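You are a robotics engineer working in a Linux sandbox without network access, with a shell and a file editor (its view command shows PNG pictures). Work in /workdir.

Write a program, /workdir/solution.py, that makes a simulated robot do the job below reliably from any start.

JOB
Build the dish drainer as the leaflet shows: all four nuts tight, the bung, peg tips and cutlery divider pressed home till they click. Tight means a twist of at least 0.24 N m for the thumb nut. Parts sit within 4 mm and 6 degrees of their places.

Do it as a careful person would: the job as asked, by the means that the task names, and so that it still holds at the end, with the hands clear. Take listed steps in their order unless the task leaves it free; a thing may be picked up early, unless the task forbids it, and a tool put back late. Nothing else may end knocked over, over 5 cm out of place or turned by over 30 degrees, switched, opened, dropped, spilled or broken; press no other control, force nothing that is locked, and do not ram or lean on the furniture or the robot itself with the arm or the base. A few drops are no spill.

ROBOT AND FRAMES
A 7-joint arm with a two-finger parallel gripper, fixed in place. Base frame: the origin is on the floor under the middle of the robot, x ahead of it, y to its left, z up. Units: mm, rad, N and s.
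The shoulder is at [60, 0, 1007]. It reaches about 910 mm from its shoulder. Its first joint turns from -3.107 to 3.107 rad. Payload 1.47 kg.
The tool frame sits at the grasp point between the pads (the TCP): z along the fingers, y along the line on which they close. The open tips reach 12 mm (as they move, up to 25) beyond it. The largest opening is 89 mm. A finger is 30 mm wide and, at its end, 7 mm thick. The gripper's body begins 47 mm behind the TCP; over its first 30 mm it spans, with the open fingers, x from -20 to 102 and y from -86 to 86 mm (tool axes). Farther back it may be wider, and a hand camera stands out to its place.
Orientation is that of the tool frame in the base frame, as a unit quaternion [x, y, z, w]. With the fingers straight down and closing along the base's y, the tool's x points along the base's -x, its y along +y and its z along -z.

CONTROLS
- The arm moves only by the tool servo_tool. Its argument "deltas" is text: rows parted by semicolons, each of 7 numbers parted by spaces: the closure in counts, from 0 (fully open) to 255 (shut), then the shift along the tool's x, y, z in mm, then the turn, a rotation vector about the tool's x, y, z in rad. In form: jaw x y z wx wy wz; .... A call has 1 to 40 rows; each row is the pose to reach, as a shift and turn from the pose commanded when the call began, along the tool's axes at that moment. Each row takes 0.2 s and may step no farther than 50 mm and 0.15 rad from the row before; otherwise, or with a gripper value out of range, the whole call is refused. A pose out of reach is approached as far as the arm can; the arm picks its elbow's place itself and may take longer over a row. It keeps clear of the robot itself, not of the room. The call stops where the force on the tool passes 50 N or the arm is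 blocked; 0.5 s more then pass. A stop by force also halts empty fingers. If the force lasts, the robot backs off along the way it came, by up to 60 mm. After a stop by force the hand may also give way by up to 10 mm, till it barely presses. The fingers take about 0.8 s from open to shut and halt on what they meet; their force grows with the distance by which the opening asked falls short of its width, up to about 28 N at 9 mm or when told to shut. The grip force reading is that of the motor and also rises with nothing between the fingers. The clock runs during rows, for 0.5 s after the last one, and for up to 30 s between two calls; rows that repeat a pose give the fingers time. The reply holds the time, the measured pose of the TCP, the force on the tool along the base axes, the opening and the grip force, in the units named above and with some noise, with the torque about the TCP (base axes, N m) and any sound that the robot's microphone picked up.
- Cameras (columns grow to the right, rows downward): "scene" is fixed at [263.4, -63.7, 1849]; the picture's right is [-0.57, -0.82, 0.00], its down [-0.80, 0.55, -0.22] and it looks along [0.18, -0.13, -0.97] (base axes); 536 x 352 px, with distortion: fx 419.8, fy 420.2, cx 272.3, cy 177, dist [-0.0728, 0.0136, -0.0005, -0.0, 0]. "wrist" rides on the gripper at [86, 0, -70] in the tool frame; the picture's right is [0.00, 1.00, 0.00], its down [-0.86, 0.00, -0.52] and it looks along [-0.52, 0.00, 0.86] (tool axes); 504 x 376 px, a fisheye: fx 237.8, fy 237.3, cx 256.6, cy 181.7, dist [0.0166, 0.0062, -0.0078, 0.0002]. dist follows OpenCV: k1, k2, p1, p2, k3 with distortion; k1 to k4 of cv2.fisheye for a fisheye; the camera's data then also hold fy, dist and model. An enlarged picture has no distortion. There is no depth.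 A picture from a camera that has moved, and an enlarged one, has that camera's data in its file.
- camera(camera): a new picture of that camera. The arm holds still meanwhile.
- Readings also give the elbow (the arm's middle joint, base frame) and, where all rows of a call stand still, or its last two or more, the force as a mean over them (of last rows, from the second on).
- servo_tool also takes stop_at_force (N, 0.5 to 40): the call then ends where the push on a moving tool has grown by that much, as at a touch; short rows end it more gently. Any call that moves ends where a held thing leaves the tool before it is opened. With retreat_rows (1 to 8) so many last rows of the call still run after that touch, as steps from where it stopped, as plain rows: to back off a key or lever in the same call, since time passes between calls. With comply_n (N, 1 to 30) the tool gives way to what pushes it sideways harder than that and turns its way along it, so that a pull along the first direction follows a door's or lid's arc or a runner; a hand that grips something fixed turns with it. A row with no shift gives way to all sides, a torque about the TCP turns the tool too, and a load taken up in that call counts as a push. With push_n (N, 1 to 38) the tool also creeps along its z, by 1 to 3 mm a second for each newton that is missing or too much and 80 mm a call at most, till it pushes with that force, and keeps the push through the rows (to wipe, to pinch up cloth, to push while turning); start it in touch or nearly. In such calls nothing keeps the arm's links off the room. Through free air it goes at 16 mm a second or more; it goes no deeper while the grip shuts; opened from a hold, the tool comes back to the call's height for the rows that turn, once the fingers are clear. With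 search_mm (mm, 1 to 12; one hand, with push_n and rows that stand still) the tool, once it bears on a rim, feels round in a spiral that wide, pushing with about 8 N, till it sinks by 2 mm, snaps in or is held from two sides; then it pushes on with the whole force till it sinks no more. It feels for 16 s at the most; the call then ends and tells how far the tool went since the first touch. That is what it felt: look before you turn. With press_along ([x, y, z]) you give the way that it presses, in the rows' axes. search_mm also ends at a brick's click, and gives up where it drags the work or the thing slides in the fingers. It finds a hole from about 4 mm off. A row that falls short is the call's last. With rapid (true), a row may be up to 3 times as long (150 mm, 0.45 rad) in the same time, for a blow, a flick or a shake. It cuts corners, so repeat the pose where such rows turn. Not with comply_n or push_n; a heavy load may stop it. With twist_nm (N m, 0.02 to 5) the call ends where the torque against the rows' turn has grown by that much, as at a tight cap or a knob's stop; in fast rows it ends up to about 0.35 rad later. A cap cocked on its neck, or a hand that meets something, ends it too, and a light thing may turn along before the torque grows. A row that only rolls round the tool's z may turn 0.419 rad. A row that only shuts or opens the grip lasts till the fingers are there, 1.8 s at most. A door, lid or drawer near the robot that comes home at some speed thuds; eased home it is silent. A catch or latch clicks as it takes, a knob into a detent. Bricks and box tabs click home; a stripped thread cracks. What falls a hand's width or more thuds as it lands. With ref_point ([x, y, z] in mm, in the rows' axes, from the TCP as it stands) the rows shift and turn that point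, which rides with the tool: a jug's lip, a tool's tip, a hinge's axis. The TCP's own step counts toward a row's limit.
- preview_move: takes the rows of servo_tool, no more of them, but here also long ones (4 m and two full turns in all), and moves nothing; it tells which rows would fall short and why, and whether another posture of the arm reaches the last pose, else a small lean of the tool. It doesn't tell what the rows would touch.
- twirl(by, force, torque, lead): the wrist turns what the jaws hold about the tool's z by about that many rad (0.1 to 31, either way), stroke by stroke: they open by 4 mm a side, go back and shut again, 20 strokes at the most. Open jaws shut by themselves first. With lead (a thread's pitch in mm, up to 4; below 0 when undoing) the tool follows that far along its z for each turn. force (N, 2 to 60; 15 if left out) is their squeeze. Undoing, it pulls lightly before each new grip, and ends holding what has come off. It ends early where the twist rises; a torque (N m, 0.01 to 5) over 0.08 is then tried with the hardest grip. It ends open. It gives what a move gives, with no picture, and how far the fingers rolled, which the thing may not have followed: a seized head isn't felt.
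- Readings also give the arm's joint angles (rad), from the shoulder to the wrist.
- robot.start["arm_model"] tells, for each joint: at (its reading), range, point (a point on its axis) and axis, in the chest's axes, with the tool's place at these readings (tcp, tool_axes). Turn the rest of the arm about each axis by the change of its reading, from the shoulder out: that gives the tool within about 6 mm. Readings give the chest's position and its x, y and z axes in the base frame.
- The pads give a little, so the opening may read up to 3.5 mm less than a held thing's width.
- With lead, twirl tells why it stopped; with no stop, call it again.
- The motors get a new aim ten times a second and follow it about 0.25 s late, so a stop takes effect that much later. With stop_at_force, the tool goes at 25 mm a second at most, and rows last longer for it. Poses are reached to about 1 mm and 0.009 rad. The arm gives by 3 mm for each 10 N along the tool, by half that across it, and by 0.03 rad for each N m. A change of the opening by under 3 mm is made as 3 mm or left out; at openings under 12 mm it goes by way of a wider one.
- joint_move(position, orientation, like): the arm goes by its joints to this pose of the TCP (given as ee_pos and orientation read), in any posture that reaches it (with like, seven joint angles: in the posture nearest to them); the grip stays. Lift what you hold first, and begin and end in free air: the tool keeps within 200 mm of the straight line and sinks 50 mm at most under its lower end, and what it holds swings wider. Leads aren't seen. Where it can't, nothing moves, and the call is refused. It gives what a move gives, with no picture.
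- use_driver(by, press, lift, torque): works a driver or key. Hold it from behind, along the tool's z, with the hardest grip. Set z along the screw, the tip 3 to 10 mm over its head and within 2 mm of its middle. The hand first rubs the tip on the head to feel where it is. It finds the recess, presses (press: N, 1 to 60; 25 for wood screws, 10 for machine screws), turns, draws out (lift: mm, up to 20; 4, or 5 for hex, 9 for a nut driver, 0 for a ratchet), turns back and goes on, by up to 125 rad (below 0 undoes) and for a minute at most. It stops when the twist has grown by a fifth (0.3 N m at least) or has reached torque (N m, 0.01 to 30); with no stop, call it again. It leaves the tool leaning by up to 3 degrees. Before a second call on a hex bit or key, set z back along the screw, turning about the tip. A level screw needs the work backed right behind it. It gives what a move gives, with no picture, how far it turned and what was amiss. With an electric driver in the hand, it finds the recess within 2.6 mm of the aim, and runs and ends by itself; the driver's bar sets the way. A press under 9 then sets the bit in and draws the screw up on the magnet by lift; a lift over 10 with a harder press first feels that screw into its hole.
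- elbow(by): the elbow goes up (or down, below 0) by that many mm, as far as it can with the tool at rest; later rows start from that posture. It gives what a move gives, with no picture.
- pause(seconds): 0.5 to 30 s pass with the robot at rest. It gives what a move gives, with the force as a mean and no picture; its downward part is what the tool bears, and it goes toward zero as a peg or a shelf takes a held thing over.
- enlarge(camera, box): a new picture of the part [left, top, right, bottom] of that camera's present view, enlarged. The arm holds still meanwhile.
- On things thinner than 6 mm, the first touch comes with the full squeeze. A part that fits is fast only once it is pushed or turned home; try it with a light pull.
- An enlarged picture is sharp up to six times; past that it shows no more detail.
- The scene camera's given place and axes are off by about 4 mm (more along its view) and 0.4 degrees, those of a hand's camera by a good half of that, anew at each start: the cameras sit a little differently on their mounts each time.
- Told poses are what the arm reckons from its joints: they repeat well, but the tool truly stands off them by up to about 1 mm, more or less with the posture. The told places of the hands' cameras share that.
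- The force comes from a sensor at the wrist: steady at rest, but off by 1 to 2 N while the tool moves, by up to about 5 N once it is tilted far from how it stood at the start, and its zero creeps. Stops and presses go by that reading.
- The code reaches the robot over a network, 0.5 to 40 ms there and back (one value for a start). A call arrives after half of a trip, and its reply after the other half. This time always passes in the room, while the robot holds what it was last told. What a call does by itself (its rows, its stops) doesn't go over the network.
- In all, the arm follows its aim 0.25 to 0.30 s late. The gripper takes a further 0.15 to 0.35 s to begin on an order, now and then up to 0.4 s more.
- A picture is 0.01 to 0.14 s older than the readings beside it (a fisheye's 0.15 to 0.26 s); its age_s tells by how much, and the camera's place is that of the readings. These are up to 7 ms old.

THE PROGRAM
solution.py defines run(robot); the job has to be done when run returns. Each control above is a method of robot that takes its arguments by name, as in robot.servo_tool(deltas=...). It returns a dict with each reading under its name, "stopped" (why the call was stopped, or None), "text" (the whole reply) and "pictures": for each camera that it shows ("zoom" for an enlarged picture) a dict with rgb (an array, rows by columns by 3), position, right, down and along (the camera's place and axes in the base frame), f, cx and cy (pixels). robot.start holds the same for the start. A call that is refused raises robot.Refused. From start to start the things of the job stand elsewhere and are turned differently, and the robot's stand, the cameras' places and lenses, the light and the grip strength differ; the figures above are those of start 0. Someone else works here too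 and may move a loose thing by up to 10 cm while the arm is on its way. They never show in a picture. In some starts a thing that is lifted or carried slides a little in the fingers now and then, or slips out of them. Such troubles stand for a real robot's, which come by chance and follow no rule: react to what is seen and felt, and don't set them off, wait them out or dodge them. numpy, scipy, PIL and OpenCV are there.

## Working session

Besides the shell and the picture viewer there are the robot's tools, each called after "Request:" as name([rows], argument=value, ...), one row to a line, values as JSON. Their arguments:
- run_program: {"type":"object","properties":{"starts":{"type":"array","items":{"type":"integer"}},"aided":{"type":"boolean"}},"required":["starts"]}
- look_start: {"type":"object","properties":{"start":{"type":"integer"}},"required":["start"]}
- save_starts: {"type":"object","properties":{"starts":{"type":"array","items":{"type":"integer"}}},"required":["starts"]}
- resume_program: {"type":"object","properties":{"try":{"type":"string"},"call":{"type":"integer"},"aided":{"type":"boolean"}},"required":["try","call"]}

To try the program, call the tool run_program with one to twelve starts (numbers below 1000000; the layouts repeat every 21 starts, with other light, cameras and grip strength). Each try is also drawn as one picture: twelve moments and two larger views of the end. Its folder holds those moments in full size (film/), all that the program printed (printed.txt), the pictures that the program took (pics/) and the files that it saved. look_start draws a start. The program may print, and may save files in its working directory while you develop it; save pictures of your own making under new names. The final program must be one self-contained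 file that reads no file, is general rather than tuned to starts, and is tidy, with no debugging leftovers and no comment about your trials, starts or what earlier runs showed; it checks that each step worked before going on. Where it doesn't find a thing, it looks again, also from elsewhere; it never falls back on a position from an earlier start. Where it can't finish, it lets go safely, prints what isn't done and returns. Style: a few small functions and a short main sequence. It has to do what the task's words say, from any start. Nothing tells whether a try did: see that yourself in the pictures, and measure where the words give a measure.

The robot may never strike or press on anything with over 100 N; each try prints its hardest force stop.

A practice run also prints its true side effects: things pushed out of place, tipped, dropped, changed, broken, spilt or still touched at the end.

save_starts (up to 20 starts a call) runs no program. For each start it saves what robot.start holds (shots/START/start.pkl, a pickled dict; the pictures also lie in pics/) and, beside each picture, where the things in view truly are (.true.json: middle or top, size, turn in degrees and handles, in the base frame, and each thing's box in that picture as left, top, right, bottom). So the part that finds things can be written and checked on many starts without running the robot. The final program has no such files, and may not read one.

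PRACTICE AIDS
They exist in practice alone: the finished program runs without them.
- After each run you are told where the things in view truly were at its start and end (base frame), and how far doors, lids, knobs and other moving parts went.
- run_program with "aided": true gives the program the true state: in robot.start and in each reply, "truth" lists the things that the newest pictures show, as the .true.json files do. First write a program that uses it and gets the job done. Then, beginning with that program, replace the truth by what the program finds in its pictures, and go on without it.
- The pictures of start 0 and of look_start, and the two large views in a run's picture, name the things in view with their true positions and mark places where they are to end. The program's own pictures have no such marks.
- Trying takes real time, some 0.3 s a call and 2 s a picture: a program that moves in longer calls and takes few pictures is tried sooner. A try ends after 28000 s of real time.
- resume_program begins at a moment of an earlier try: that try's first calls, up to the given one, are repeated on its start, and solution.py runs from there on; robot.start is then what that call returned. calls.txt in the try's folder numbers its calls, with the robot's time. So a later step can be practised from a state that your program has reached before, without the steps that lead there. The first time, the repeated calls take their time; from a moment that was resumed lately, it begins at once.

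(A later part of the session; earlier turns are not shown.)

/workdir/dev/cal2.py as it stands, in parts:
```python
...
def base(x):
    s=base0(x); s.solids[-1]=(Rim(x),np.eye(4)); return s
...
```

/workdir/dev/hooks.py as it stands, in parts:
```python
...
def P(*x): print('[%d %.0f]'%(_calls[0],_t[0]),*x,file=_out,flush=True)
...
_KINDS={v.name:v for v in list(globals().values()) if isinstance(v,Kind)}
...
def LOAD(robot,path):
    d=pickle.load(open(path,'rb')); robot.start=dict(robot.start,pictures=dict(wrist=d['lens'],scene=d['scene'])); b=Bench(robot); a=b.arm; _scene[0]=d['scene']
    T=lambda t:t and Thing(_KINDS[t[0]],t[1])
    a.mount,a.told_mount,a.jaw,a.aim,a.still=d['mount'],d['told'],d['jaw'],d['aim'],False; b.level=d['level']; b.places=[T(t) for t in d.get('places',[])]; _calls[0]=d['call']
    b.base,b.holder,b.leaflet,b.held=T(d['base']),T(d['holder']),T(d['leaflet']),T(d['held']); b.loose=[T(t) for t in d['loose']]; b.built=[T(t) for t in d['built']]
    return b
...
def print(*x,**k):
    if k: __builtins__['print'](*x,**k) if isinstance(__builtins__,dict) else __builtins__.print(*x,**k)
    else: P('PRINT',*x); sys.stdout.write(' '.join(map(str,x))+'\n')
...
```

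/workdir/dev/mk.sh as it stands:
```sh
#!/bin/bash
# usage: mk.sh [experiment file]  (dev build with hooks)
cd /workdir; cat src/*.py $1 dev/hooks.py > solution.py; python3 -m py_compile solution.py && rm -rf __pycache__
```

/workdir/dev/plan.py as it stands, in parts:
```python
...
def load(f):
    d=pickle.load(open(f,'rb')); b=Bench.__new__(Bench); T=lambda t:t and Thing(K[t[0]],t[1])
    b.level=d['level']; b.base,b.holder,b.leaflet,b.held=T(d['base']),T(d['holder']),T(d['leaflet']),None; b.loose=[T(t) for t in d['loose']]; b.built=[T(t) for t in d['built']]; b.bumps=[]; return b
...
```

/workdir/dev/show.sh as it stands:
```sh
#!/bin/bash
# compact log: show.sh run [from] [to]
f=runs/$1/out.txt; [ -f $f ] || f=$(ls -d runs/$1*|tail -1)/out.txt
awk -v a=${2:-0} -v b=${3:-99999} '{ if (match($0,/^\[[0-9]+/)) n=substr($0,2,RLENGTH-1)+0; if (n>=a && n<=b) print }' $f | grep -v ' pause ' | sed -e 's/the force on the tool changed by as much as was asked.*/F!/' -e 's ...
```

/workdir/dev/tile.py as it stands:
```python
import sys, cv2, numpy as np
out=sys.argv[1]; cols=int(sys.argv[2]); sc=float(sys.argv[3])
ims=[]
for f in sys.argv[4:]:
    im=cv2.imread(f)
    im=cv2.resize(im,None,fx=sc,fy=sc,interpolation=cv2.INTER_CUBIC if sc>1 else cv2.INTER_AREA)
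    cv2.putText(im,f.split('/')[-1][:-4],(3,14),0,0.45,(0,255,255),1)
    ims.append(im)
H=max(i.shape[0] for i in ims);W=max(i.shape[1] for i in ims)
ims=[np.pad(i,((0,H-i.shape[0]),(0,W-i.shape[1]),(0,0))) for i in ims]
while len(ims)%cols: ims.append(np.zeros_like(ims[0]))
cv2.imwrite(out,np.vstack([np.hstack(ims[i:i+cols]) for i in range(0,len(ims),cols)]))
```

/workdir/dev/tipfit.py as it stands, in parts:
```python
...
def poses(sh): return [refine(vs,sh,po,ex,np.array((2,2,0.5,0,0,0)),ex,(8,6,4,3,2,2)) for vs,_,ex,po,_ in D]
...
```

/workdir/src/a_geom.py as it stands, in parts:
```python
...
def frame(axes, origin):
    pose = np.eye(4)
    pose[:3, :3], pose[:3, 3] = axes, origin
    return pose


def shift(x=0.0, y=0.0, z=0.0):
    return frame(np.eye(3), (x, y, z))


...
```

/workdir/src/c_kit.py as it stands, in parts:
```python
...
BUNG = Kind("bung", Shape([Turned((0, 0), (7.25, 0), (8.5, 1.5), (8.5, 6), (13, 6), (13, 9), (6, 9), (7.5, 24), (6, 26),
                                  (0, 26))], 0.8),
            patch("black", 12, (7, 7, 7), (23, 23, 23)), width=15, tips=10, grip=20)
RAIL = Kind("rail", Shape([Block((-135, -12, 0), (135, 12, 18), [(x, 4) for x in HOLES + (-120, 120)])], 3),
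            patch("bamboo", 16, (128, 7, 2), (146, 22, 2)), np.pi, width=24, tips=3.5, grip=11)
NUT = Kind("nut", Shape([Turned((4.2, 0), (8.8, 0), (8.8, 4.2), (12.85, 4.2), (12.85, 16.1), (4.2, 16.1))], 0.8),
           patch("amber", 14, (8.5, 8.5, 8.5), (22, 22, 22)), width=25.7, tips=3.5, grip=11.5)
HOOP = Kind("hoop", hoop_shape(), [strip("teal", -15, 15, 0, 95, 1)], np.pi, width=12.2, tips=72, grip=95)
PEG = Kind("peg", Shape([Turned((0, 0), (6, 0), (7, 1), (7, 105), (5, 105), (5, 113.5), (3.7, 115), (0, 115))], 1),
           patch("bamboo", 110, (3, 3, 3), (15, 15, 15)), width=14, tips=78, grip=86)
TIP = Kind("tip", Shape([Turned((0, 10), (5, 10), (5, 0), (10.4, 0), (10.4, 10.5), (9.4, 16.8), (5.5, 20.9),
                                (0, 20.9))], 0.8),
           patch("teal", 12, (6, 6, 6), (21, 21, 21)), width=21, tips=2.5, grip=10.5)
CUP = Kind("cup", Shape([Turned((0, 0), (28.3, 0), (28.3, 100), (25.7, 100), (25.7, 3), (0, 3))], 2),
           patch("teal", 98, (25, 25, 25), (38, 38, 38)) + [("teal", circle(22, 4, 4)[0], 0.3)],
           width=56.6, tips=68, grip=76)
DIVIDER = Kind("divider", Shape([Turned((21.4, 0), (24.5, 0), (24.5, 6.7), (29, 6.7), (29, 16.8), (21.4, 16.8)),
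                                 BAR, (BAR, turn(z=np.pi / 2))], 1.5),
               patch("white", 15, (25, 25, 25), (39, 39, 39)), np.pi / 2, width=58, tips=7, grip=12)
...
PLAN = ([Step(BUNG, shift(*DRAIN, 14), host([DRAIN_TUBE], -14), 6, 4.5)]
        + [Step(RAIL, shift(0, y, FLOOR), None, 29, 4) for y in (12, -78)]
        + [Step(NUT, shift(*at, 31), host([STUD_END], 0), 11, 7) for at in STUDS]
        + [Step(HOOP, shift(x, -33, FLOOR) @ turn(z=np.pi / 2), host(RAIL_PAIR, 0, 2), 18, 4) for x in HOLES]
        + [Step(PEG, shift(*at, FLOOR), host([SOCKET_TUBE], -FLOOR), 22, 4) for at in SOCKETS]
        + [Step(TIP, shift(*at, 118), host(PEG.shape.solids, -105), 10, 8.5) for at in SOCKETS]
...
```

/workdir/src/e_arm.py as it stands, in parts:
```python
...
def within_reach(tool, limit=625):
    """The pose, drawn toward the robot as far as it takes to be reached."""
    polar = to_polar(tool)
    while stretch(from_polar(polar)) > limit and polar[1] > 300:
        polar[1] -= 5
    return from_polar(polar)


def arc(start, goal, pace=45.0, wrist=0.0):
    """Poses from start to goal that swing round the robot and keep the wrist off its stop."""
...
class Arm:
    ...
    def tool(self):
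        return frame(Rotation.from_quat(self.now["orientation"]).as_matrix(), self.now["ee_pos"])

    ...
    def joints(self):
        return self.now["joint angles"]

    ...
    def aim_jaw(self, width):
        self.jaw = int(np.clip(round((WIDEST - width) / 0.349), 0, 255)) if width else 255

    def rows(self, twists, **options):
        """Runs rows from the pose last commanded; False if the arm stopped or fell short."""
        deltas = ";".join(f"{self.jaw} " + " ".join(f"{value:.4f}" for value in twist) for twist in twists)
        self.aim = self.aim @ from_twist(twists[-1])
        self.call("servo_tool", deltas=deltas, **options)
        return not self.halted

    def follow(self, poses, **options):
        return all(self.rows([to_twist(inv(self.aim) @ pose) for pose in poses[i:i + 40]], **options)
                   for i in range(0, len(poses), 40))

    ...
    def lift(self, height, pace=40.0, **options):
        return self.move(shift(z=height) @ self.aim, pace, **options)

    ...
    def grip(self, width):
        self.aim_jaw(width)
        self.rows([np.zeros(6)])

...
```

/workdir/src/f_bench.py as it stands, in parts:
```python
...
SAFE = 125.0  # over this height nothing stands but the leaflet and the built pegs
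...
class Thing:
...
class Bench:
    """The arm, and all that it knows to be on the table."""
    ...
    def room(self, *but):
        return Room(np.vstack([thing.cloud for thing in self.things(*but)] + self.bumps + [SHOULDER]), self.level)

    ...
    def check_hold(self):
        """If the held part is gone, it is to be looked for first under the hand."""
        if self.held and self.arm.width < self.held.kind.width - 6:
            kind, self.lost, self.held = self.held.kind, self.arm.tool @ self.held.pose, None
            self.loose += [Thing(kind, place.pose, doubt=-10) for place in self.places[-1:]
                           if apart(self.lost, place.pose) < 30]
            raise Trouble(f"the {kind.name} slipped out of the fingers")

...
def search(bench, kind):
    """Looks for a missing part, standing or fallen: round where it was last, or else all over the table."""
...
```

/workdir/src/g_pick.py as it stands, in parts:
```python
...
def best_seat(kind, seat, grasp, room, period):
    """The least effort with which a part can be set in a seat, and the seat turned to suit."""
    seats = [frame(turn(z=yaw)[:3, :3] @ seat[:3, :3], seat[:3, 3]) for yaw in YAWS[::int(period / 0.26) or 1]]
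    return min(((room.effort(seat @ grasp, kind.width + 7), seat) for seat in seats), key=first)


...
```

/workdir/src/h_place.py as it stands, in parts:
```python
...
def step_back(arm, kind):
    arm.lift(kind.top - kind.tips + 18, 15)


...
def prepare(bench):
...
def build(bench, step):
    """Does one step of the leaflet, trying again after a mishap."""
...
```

```bash
cd /workdir; cat > dev/x2.py <<'E'

# ---- experiment: drop each part once on its way
import zlib
_bring0=bring; _dropped=set(); _rng=[None]
DROP=lambda i,step: step.kind in (BUNG,NUT,TIP,CUP,DIVIDER,PEG)
def bring(bench,step):
    i=PLAN.index(step)
    if i not in _dropped and DROP(i,step):
        _dropped.add(i); arm=bench.arm; r=_rng[0]
        seat=best_seat(step.kind,bench.base.pose@step.seat,inv(bench.held.pose),bench.room(),step.kind.period)[1]
        goal=within_reach(shift(z=150)@seat@inv(bench.held.pose),635); f=r.uniform(-0.5,0.8); h=SAFE+20
        if f<0: arm.lift(r.uniform(20,h-24))
        else:
            arm.lift(h-24); poses=arc(arm.aim,frame(goal[:3,:3],np.r_[goal[:2,3],arm.aim[2,3]]),wrist=arm.joints[6]); arm.follow(poses[:1+int(f*len(poses))])
        P('DROP',step.kind.name,(arm.tool@bench.held.pose)[:3,3].round())
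        arm.aim_jaw(arm.width+3); arm.rows([np.r_[r.uniform(-8,8,2),0,0,0,0]*k for k in (1,2,3)]); arm.grip(0); bench.check_hold()
    return _bring0(bench,step)
_secure0=secure
def secure(bench,part,heard):
    if part.kind is NUT:
        part.pose=shift(z=6)@part.pose; return step_back(bench.arm,NUT)
    return _secure0(bench,part,heard)
def run(robot):
    bench=Bench(robot); _rng[0]=np.random.default_rng(zlib.crc32(robot.start['pictures']['wrist']['rgb'].tobytes()))
    prepare(bench)
    for step in PLAN:
        if step.kind in (HOOP,RAIL): continue
        try: build(bench,step); P('PRINT done',step.kind.name)
        except Trouble as t:
            P('PRINT FAILED',step.kind.name,t)
            if bench.held: bench.held=None; bench.arm.grip(60)
            bench.built.append(Thing(step.kind,step.seat))
E
cat > dev/x3.py <<'E'

def run(robot):
    b=LOAD(robot,'/workdir/runs/022_start20/state_311.pkl')
    d=pickle.load(open('/workdir/runs/022_start20/state_29.pkl','rb'))
    b.places=[Thing(_KINDS[n],p) for n,p in d['loose'] if n=='rail' or n=='nut' and p[1,3]>-100]
    build(b,PLAN[6])
E
ls runs/022_start20/state*; dev/mk.sh dev/x3.py
```

```text
runs/022_start20/state_119.pkl
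runs/022_start20/state_195.pkl
runs/022_start20/state_253.pkl
runs/022_start20/state_29.pkl
runs/022_start20/state_311.pkl
runs/022_start20/state_57.pkl
runs/022_start20/state_82.pkl
```

Request:
resume_program(try="022_start20", call=311)

```text
start 20: the program crashed; ended at 948 s after 299 calls; force stops 0; side effects: none; picture: runs/023_start20/film.png
truly, at the start (base frame, mm): dish drainer base middle [473.0, -45.0, 761.0], turned -90.0 degrees; bamboo rail middle [488.0, 161.0, 749.0], turned 1.0 degrees; bamboo rail middle [505.0, 266.0, 749.0], turned -1.0 degrees; plate hoop middle [456.0, -329.0, 795.0], turned -91.0 degrees; plate hoop middle [455.0, -365.0, 795.0], turned -91.0 degrees; plate hoop middle [455.0, -401.0, 795.0], turned -91.0 degrees; plate hoop middle [454.0, -432.0, 795.0], turned -91.0 degrees; plate hoop middle [453.0, -472.0, 795.0], turned -91.0 degrees; glass peg middle [556.0, -340.0, 801.0], turned -91.0 degrees; glass peg middle [555.0, -400.0, 801.0], turned -91.0 degrees; glass peg middle [553.0, -460.0, 801.0], turned -91.0 degrees; cutlery cup middle [471.0, 346.0, 790.0], turned 164.0 degrees; drain bung middle [309.0, -94.0, 753.0], turned 101.0 degrees; thumb nut middle [306.0, -18.0, 748.0], turned -97.0 degrees; thumb nut middle [320.0, -244.0, 748.0], turned 147.0 degrees; thumb nut middle [434.0, -246.0, 748.0], turned 33.0 degrees
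truly, at the end (base frame, mm): dish drainer base middle [473.0, -45.0, 761.0], turned -90.0 degrees; bamboo rail middle [485.0, -45.0, 762.0], turned -90.0 degrees; bamboo rail middle [395.0, -45.0, 762.0], turned 90.0 degrees; plate hoop middle [456.0, -329.0, 795.0], turned -91.0 degrees; plate hoop middle [455.0, -365.0, 795.0], turned -91.0 degrees; plate hoop middle [455.0, -401.0, 795.0], turned -91.0 degrees; plate hoop middle [454.0, -432.0, 795.0], turned -91.0 degrees; plate hoop middle [453.0, -472.0, 795.0], turned -91.0 degrees; glass peg middle [556.0, -340.0, 801.0], turned -91.0 degrees; glass peg middle [555.0, -400.0, 801.0], turned -91.0 degrees; glass peg middle [553.0, -460.0, 801.0], turned -91.0 degrees; cutlery cup middle [471.0, 346.0, 790.0], turned 164.0 degrees; drain bung middle [440.0, -63.0, 767.0], turned 101.0 degrees; thumb nut middle [485.0, -165.0, 779.0], turned -115.0 degrees; thumb nut middle [289.0, -227.0, 748.0], turned -29.0 degrees; thumb nut middle [394.0, 75.0, 779.0], turned -43.0 degrees
trying again: the nut is not as it was
trying again: the arm did not get to its goal
trying again: the arm did not get to its goal
trying again: the nut is not as it was
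trying again: the nut is not as it was
trying again: the nut is not as it was
trying again: the nut is not as it was
trying again: the nut is not as it was
trying again: the nut is not as it was
trying again: the nut is not as it was
trying again: the nut is not as it was
trying again: the nut is not as it was
trying again: the nut is not as it was
trying again: the nut is not as it was
trying again: the nut is not as it was
trying again: the nut is not as it was
trying again: the nut is not as it was
trying again: the nut is not as it was
trying again: the nut is not as it was
trying again: the nut is not as it was
Traceback (most recent call last):
  File "solution.py", line 1751, in run
    _scene[0]=robot.start.get('pictures',{}).get('scene'); _run2(robot)
                                                           ~~~~~^^^^^^^
  File "solution.py", line 1733, in run
    try: _run(Rec(robot))
         ~~~~^^^^^^^^^^^^
  File "solution.py", line 1685, in run
    build(b,PLAN[6])
    ~~~~~^^^^^^^^^^^
  File "solution.py", line 1762, in g
    r=f(*a,**k)
  File "solution.py", line 1657, in build
    raise Trouble(f"the {step.kind.name} could not be fitted")
<run_path>.Trouble: the nut could not be fitted
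```

```bash
cd /workdir; W=260 dev/show.sh 023_start20 311 372 | grep -v '^\S* \S* *servo.*w [0-9.]*$' | head -50
```

```text
[311 0] STATE step 6 nut
[311 0]    chose nut [ 292. -226.  740.] polar [324.15   0.54  -0.     0.  ] at [ 0.  0. 29.] 0.6s
[315 469]    stock gone [] lack [] [1] 0.2s
[315 469]    chose nut [ 290. -229.  740.] polar [324.47   0.     0.    -0.  ] at [ 0.  0. 28.] 0.6s
[318 474]    fit sight NUT [2] 0.46 at [ 291.28 -228.8   739.9 ] d [ 1.28  0.07 -0.  ] [0. 0. 0.] 0.1s
[327 480]    EXAMINE nut [ 290. -229.] (array([ 289.5, -227. ,  739.9]), 'lean 0', False) 10.7s ('0.79', [3, 4])
[327 480] PRINT trying again: the nut is not as it was
[327 480]    chose nut [ 289. -227.  740.] polar [322.75   0.61  -0.    -0.  ] at [ 0. -0. 28.] 0.6s
[330 495]    stock gone [] lack [] [5] 0.2s
[330 495]    chose nut [ 290. -229.  740.] polar [324.49   0.    -0.     0.  ] at [ 0.  0. 28.] 0.6s
[333 499]    fit sight NUT [6] 0.43 at [ 291.13 -229.16  739.9 ] d [1.47 0.08 0.  ] [ 0. -0.  0.] 0.1s
[339 505]    servo 4 0 -14.9 -86.4 0.0644 -0.0004 0.0008 -0.338  > 267.7 -157.1 940.0 F -0.3 -0.3 -0.1 T 0.02 w 88.8 out of reach, approached as far as the arm can: row 3 (row 3: the arm would meet the robot's body; short by 9.0 mm and 0.035 rad)
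[340 506] PRINT trying again: the arm did not get to its goal
[341 507]    servo 5 0 -16.7 90.1 -99.5 0.0049 0.0019 0.352  > 250.5 -177.5 967.9 F 0.2 -0.1 -0.3 T 0.0 w 88.8 out of reach, approached as far as the arm can: row 2 (row 2: the arm would meet the robot's body; short by 30.0 mm and 0.07 rad)
[342 508] PRINT trying again: the arm did not get to its goal
[350 519]    elbow {'by': 200} > 480.7 230.3 1119.9 F -0.1 0.3 -0.1 T -0.02 w 88.8 out of reach, approached as far as the arm can: row 1
[355 523]    stock gone [] lack [] [7, 8, 9, 10] 5.3s
[355 523]    chose nut [ 290. -229.  740.] polar [323.98   0.     0.    -0.  ] at [ 0.  0. 28.] 0.6s
[358 536]    stock gone [] lack [] [11] 0.3s
[358 536]    chose nut [ 291. -229.  740.] polar [324.75   0.    -0.     0.  ] at [ 0.  0. 28.] 0.6s
[361 540]    fit sight NUT [12] 0.45 at [ 291.2  -229.15  739.9 ] d [ 0.53 -0.56  0.  ] [ 0. -0. -0.] 0.1s
[370 546]    EXAMINE nut [ 291. -229.] (array([ 289.4, -227. ,  739.9]), 'lean 0', False) 9.7s ('0.80', [13, 14])
[370 546] PRINT trying again: the nut is not as it was
[370 546]    chose nut [ 289. -227.  740.] polar [322.69   0.6   -0.     0.  ] at [-0. -0. 28.] 0.6s
```

```bash
cd /workdir; python3 dev/tile.py /tmp/t.png 2 0.9 runs/023_start20/fits/00{3,4}.jpg; grep -c 'robot.s body' runs/023_start20/out.txt; grep -h "robot.s body" runs/02[0-3]*/out.txt | sed -E 's/.*> ([-0-9. ]*) F.* (J[^ ]*) .*/\1 \2/' | awk '{printf "%s r=%.0f az=%.2f\n",$0,sqrt(($1-60)^2+$2^2),atan2($2,$1-60)}' | sort -u | head -20
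```

```text
2
-16.7 236.7 958.7 J1.5,-0.8,0.3,2.7,0.2,1.3,-0.3 r=249 az=1.88
-29.1 227.3 947.6 J1.8,-0.8,0.2,2.7,0.1,1.3,-0.2 r=244 az=1.94
-29.2 227.3 947.5 J1.8,-0.8,0.2,2.7,0.1,1.3,-0.2 r=244 az=1.94
-29.2 227.3 947.6 J1.8,-0.8,0.2,2.7,0.1,1.3,-0.2 r=244 az=1.94
-29.3 227.2 947.3 J1.8,-0.8,0.2,2.7,0.1,1.3,-0.2 r=244 az=1.95
214.8 291.6 1040.9 J-1.1,-2.0,0.4,2.6,1.5,2.5,-1.1 r=330 az=1.08
214.8 292.4 1040.9 J-1.1,-2.0,0.4,2.6,1.5,2.5,-1.1 r=331 az=1.08
216.3 291.6 1040.8 J-1.1,-2.0,0.4,2.6,1.5,2.5,-1.1 r=331 az=1.08
217.4 288.6 1039.3 J-1.1,-2.0,0.4,2.6,1.5,2.5,-1.1 r=329 az=1.07
219.3 287.5 1039.3 J-1.1,-2.0,0.4,2.6,1.4,2.5,-1.1 r=329 az=1.06
225.9 284.1 1039.6 J-1.1,-2.0,0.4,2.6,1.4,2.4,-1.1 r=329 az=1.04
227.2 283.1 1040.5 J-1.1,-2.0,0.4,2.6,1.4,2.4,-1.1 r=329 az=1.04
228.8 283.2 1039.8 J-1.1,-2.0,0.4,2.6,1.4,2.4,-1.1 r=330 az=1.03
228.9 282.6 1039.2 J-1.1,-2.0,0.4,2.6,1.4,2.4,-1.1 r=329 az=1.03
229.3 283.1 1040.3 J-1.1,-2.0,0.4,2.6,1.4,2.4,-1.1 r=330 az=1.03
229.4 282.0 1040.0 J-1.1,-2.0,0.4,2.6,1.4,2.4,-1.1 r=329 az=1.03
229.8 283.3 1039.9 J-1.1,-2.0,0.4,2.6,1.4,2.4,-1.1 r=330 az=1.03
230.4 282.1 1038.9 J-1.1,-2.0,0.4,2.6,1.4,2.4,-1.1 r=330 az=1.03
230.9 281.9 1039.7 J-1.1,-2.0,0.4,2.6,1.4,2.4,-1.1 r=330 az=1.03
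250.5 -177.5 967.9 J-1.0,-0.8,0.2,2.7,0.1,1.2,-0.2 r=260 az=-0.75
```

View /tmp/t.png

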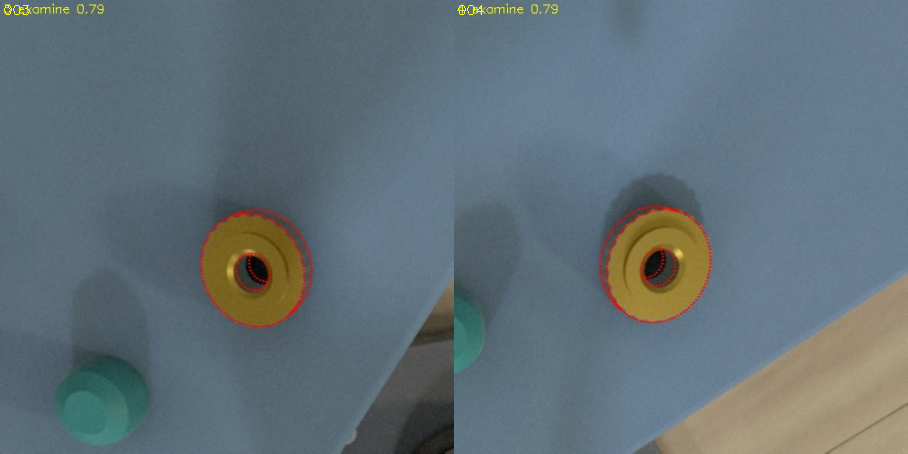

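```bash
cd /workdir; cat > /tmp/a.py <<'E'
import re,glob,numpy as np
rows=[]
for f in glob.glob('/workdir/runs/02[0-3]*/out.txt'):
    for l in open(f):
        m=re.search(r'> (\S+) (\S+) (\S+) F .* w (\S+) J(\S+)(.*)',l)
        if m:
            x,y,z,w=map(float,m.groups()[:4]); J=[float(a) for a in m[5].split(',')]
            r=np.hypot(x-60,y)
            if r<300: rows.append((round(r/10)*10,round(z/20)*20,J[3],J[1],J[5],"body" in m[6]))
for r in sorted(set(a[0] for a in rows)):
    print(r,sorted(set((a[1],a[2],a[3],a[4],'X'*a[5]) for a in rows if a[0]==r))[::1][:14])
E
python3 /tmp/a.py | cut -c1-420; python3 - <<'E'
import pickle,glob
d=pickle.load(open(sorted(glob.glob('/workdir/shots/*/start.pkl'))[0],'rb')); print(d['arm_model'])
E
```

```text
210 [(760, 3.0, -0.3, 0.6, ''), (780, 3.0, -0.4, 0.7, ''), (780, 3.0, -0.3, 0.6, ''), (800, 3.0, -0.4, 0.7, ''), (900, 2.8, -0.8, 1.2, ''), (900, 2.9, -0.7, 1.2, '')]
240 [(760, 3.0, -0.3, 0.4, ''), (800, 3.0, -0.5, 0.6, ''), (800, 3.0, -0.4, 0.6, ''), (940, 2.7, -0.8, 1.3, ''), (940, 2.7, -0.8, 1.3, 'X')]
250 [(760, 3.0, -0.3, 0.4, ''), (780, 3.0, -0.4, 0.5, ''), (800, 3.0, -0.4, 0.5, ''), (880, 2.9, -0.8, 1.0, ''), (880, 2.9, -0.8, 1.1, ''), (880, 2.9, -0.7, 1.0, ''), (900, 2.8, -0.8, 1.1, ''), (900, 2.9, -0.7, 1.0, ''), (920, 2.8, -0.8, 1.1, ''), (960, 2.7, -0.8, 1.3, ''), (960, 2.7, -0.8, 1.3, 'X')]
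260 [(940, 2.7, -0.8, 1.2, ''), (940, 2.7, -0.8, 1.2, 'X'), (940, 2.7, -0.7, 1.1, ''), (960, 2.7, -0.8, 1.2, ''), (960, 2.7, -0.8, 1.2, 'X')]
270 [(760, 2.9, -0.2, 0.4, ''), (760, 3.0, -0.2, 0.4, ''), (780, 2.9, -0.3, 0.5, ''), (780, 2.9, -0.2, 0.5, ''), (780, 3.0, -0.2, 0.4, ''), (800, 2.9, -0.3, 0.5, ''), (800, 3.0, -0.4, 0.5, ''), (800, 3.0, -0.4, 0.6, ''), (800, 3.0, -0.3, 0.5, ''), (880, 2.8, -0.6, 0.9, ''), (880, 2.8, -0.6, 1.0, ''), (900, 2.8, -0.7, 1.0, ''), (900, 2.8, -0.6, 0.9, ''), (920, 2.8, -0.7, 1.0, '')]
280 [(760, 2.9, -0.2, 0.4, ''), (780, 2.9, -0.2, 0.5, ''), (800, 2.9, -0.3, 0.5, ''), (900, 2.8, -0.6, 1.0, ''), (1040, 2.4, -0.8, 1.4, ''), (1040, 2.5, -0.8, 1.4, '')]
290 [(760, 2.9, -0.2, 0.4, ''), (760, 2.9, -0.1, 0.4, ''), (780, 2.9, -0.2, 0.5, ''), (800, 2.9, -0.3, 0.5, ''), (800, 2.9, -0.2, 0.5, ''), (880, 2.8, -0.6, 0.9, ''), (900, 2.7, -0.6, 1.0, '')]
300 [(760, 2.9, -0.1, 0.4, ''), (780, 2.9, -0.2, 0.5, ''), (800, 2.9, -0.2, 0.5, ''), (900, 2.7, -0.5, 0.9, ''), (920, 2.7, -0.6, 1.0, '')]
{'at': [-1.19468, -0.21555, -0.011, 2.08811, -0.00279, 1.26955, 1.93557], 'range': [[-3.05433, 3.05433], [-2.02458, 2.05949], [-3.05433, 3.05433], [-0.05236, 3.15905], [-3.05433, 3.05433], [-1.65806, 3.10669], [-3.05433, 3.05433]], 'point': [[60.0, 0.0, 0.0], [60.0, 0.0, 0.0], [37.0, 58.3, 286.2], [55.3, 10.4, 297.4], [180.4, -316.6, 269.6], [180.4, -316.6, 269.6], [207.6, -387.5, 172.6]], 'axis': [[0.0, 0.0, 1.0], [0.9301, 0.3673, 0.0], [-0.0785, 0.1989, 0.9769], [0.934, 0.3572, 0.0024], [0.3417, -0.8916, -0.2972], [0.9337, 0.358, -0.0003], [-0.0005, 0.0005, -1.0]], 'slides': [False, False, False, False, False, False, False], 'tcp': [207.5, -387.4, 22.8], 'tool_axes': [[-1.0, -0.0014, 0.0005], [-0.0014, 1.0, 0.0005], [-0.0005, 0.0005, -1.0]]}
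```

```bash
cd /workdir; ls; ls src dev; wc -l src/*.py; ls runs | tail -20
```

```text
dev
pics
runs
shots
solution.py
src
start0
dev:
around.sh
base.py
cal.py
cal1.py
cal2.py
cal3.py
cal4.py
cal5.py
cal6.py
cal7.py
chk.py
chk2.py
col.py
e1.py
e10.py
e2.py
e3.py
e4.py
e5.py
e6.py
e7.py
e8.py
e9.py
ed.py
fk.py
held.py
hooks.py
lib0.py
ltile.py
m_scene0.png
m_scene1.png
m_scene2.png
m_wrist0.png
m_wrist1.png
m_wrist2.png
mk.sh
mont.py
old
plan.py
scores.py
show.sh
st.py
stats.py
sv.py
t.png
t1.py
t2.png
t2.py
t3.png
t3.py
tile.py
tipfit.py
x1.pkl
x1.py
x2.pkl
x2.py
x3.py
x_common.py
yaw.py

src:
a_geom.py
b_view.py
c_kit.py
d_spot.py
e_arm.py
f_bench.py
g_pick.py
h_place.py
  240 src/a_geom.py
  190 src/b_view.py
  129 src/c_kit.py
   93 src/d_spot.py
  197 src/e_arm.py
  333 src/f_bench.py
  201 src/g_pick.py
  296 src/h_place.py
 1679 total
020_start17
020_start18
020_start5
020_start7
020_start8
020_start9
021_start16
022_start1
022_start10
022_start11
022_start16
022_start17
022_start19
022_start2
022_start20
022_start3
022_start5
022_start7
022_start9
023_start20
```

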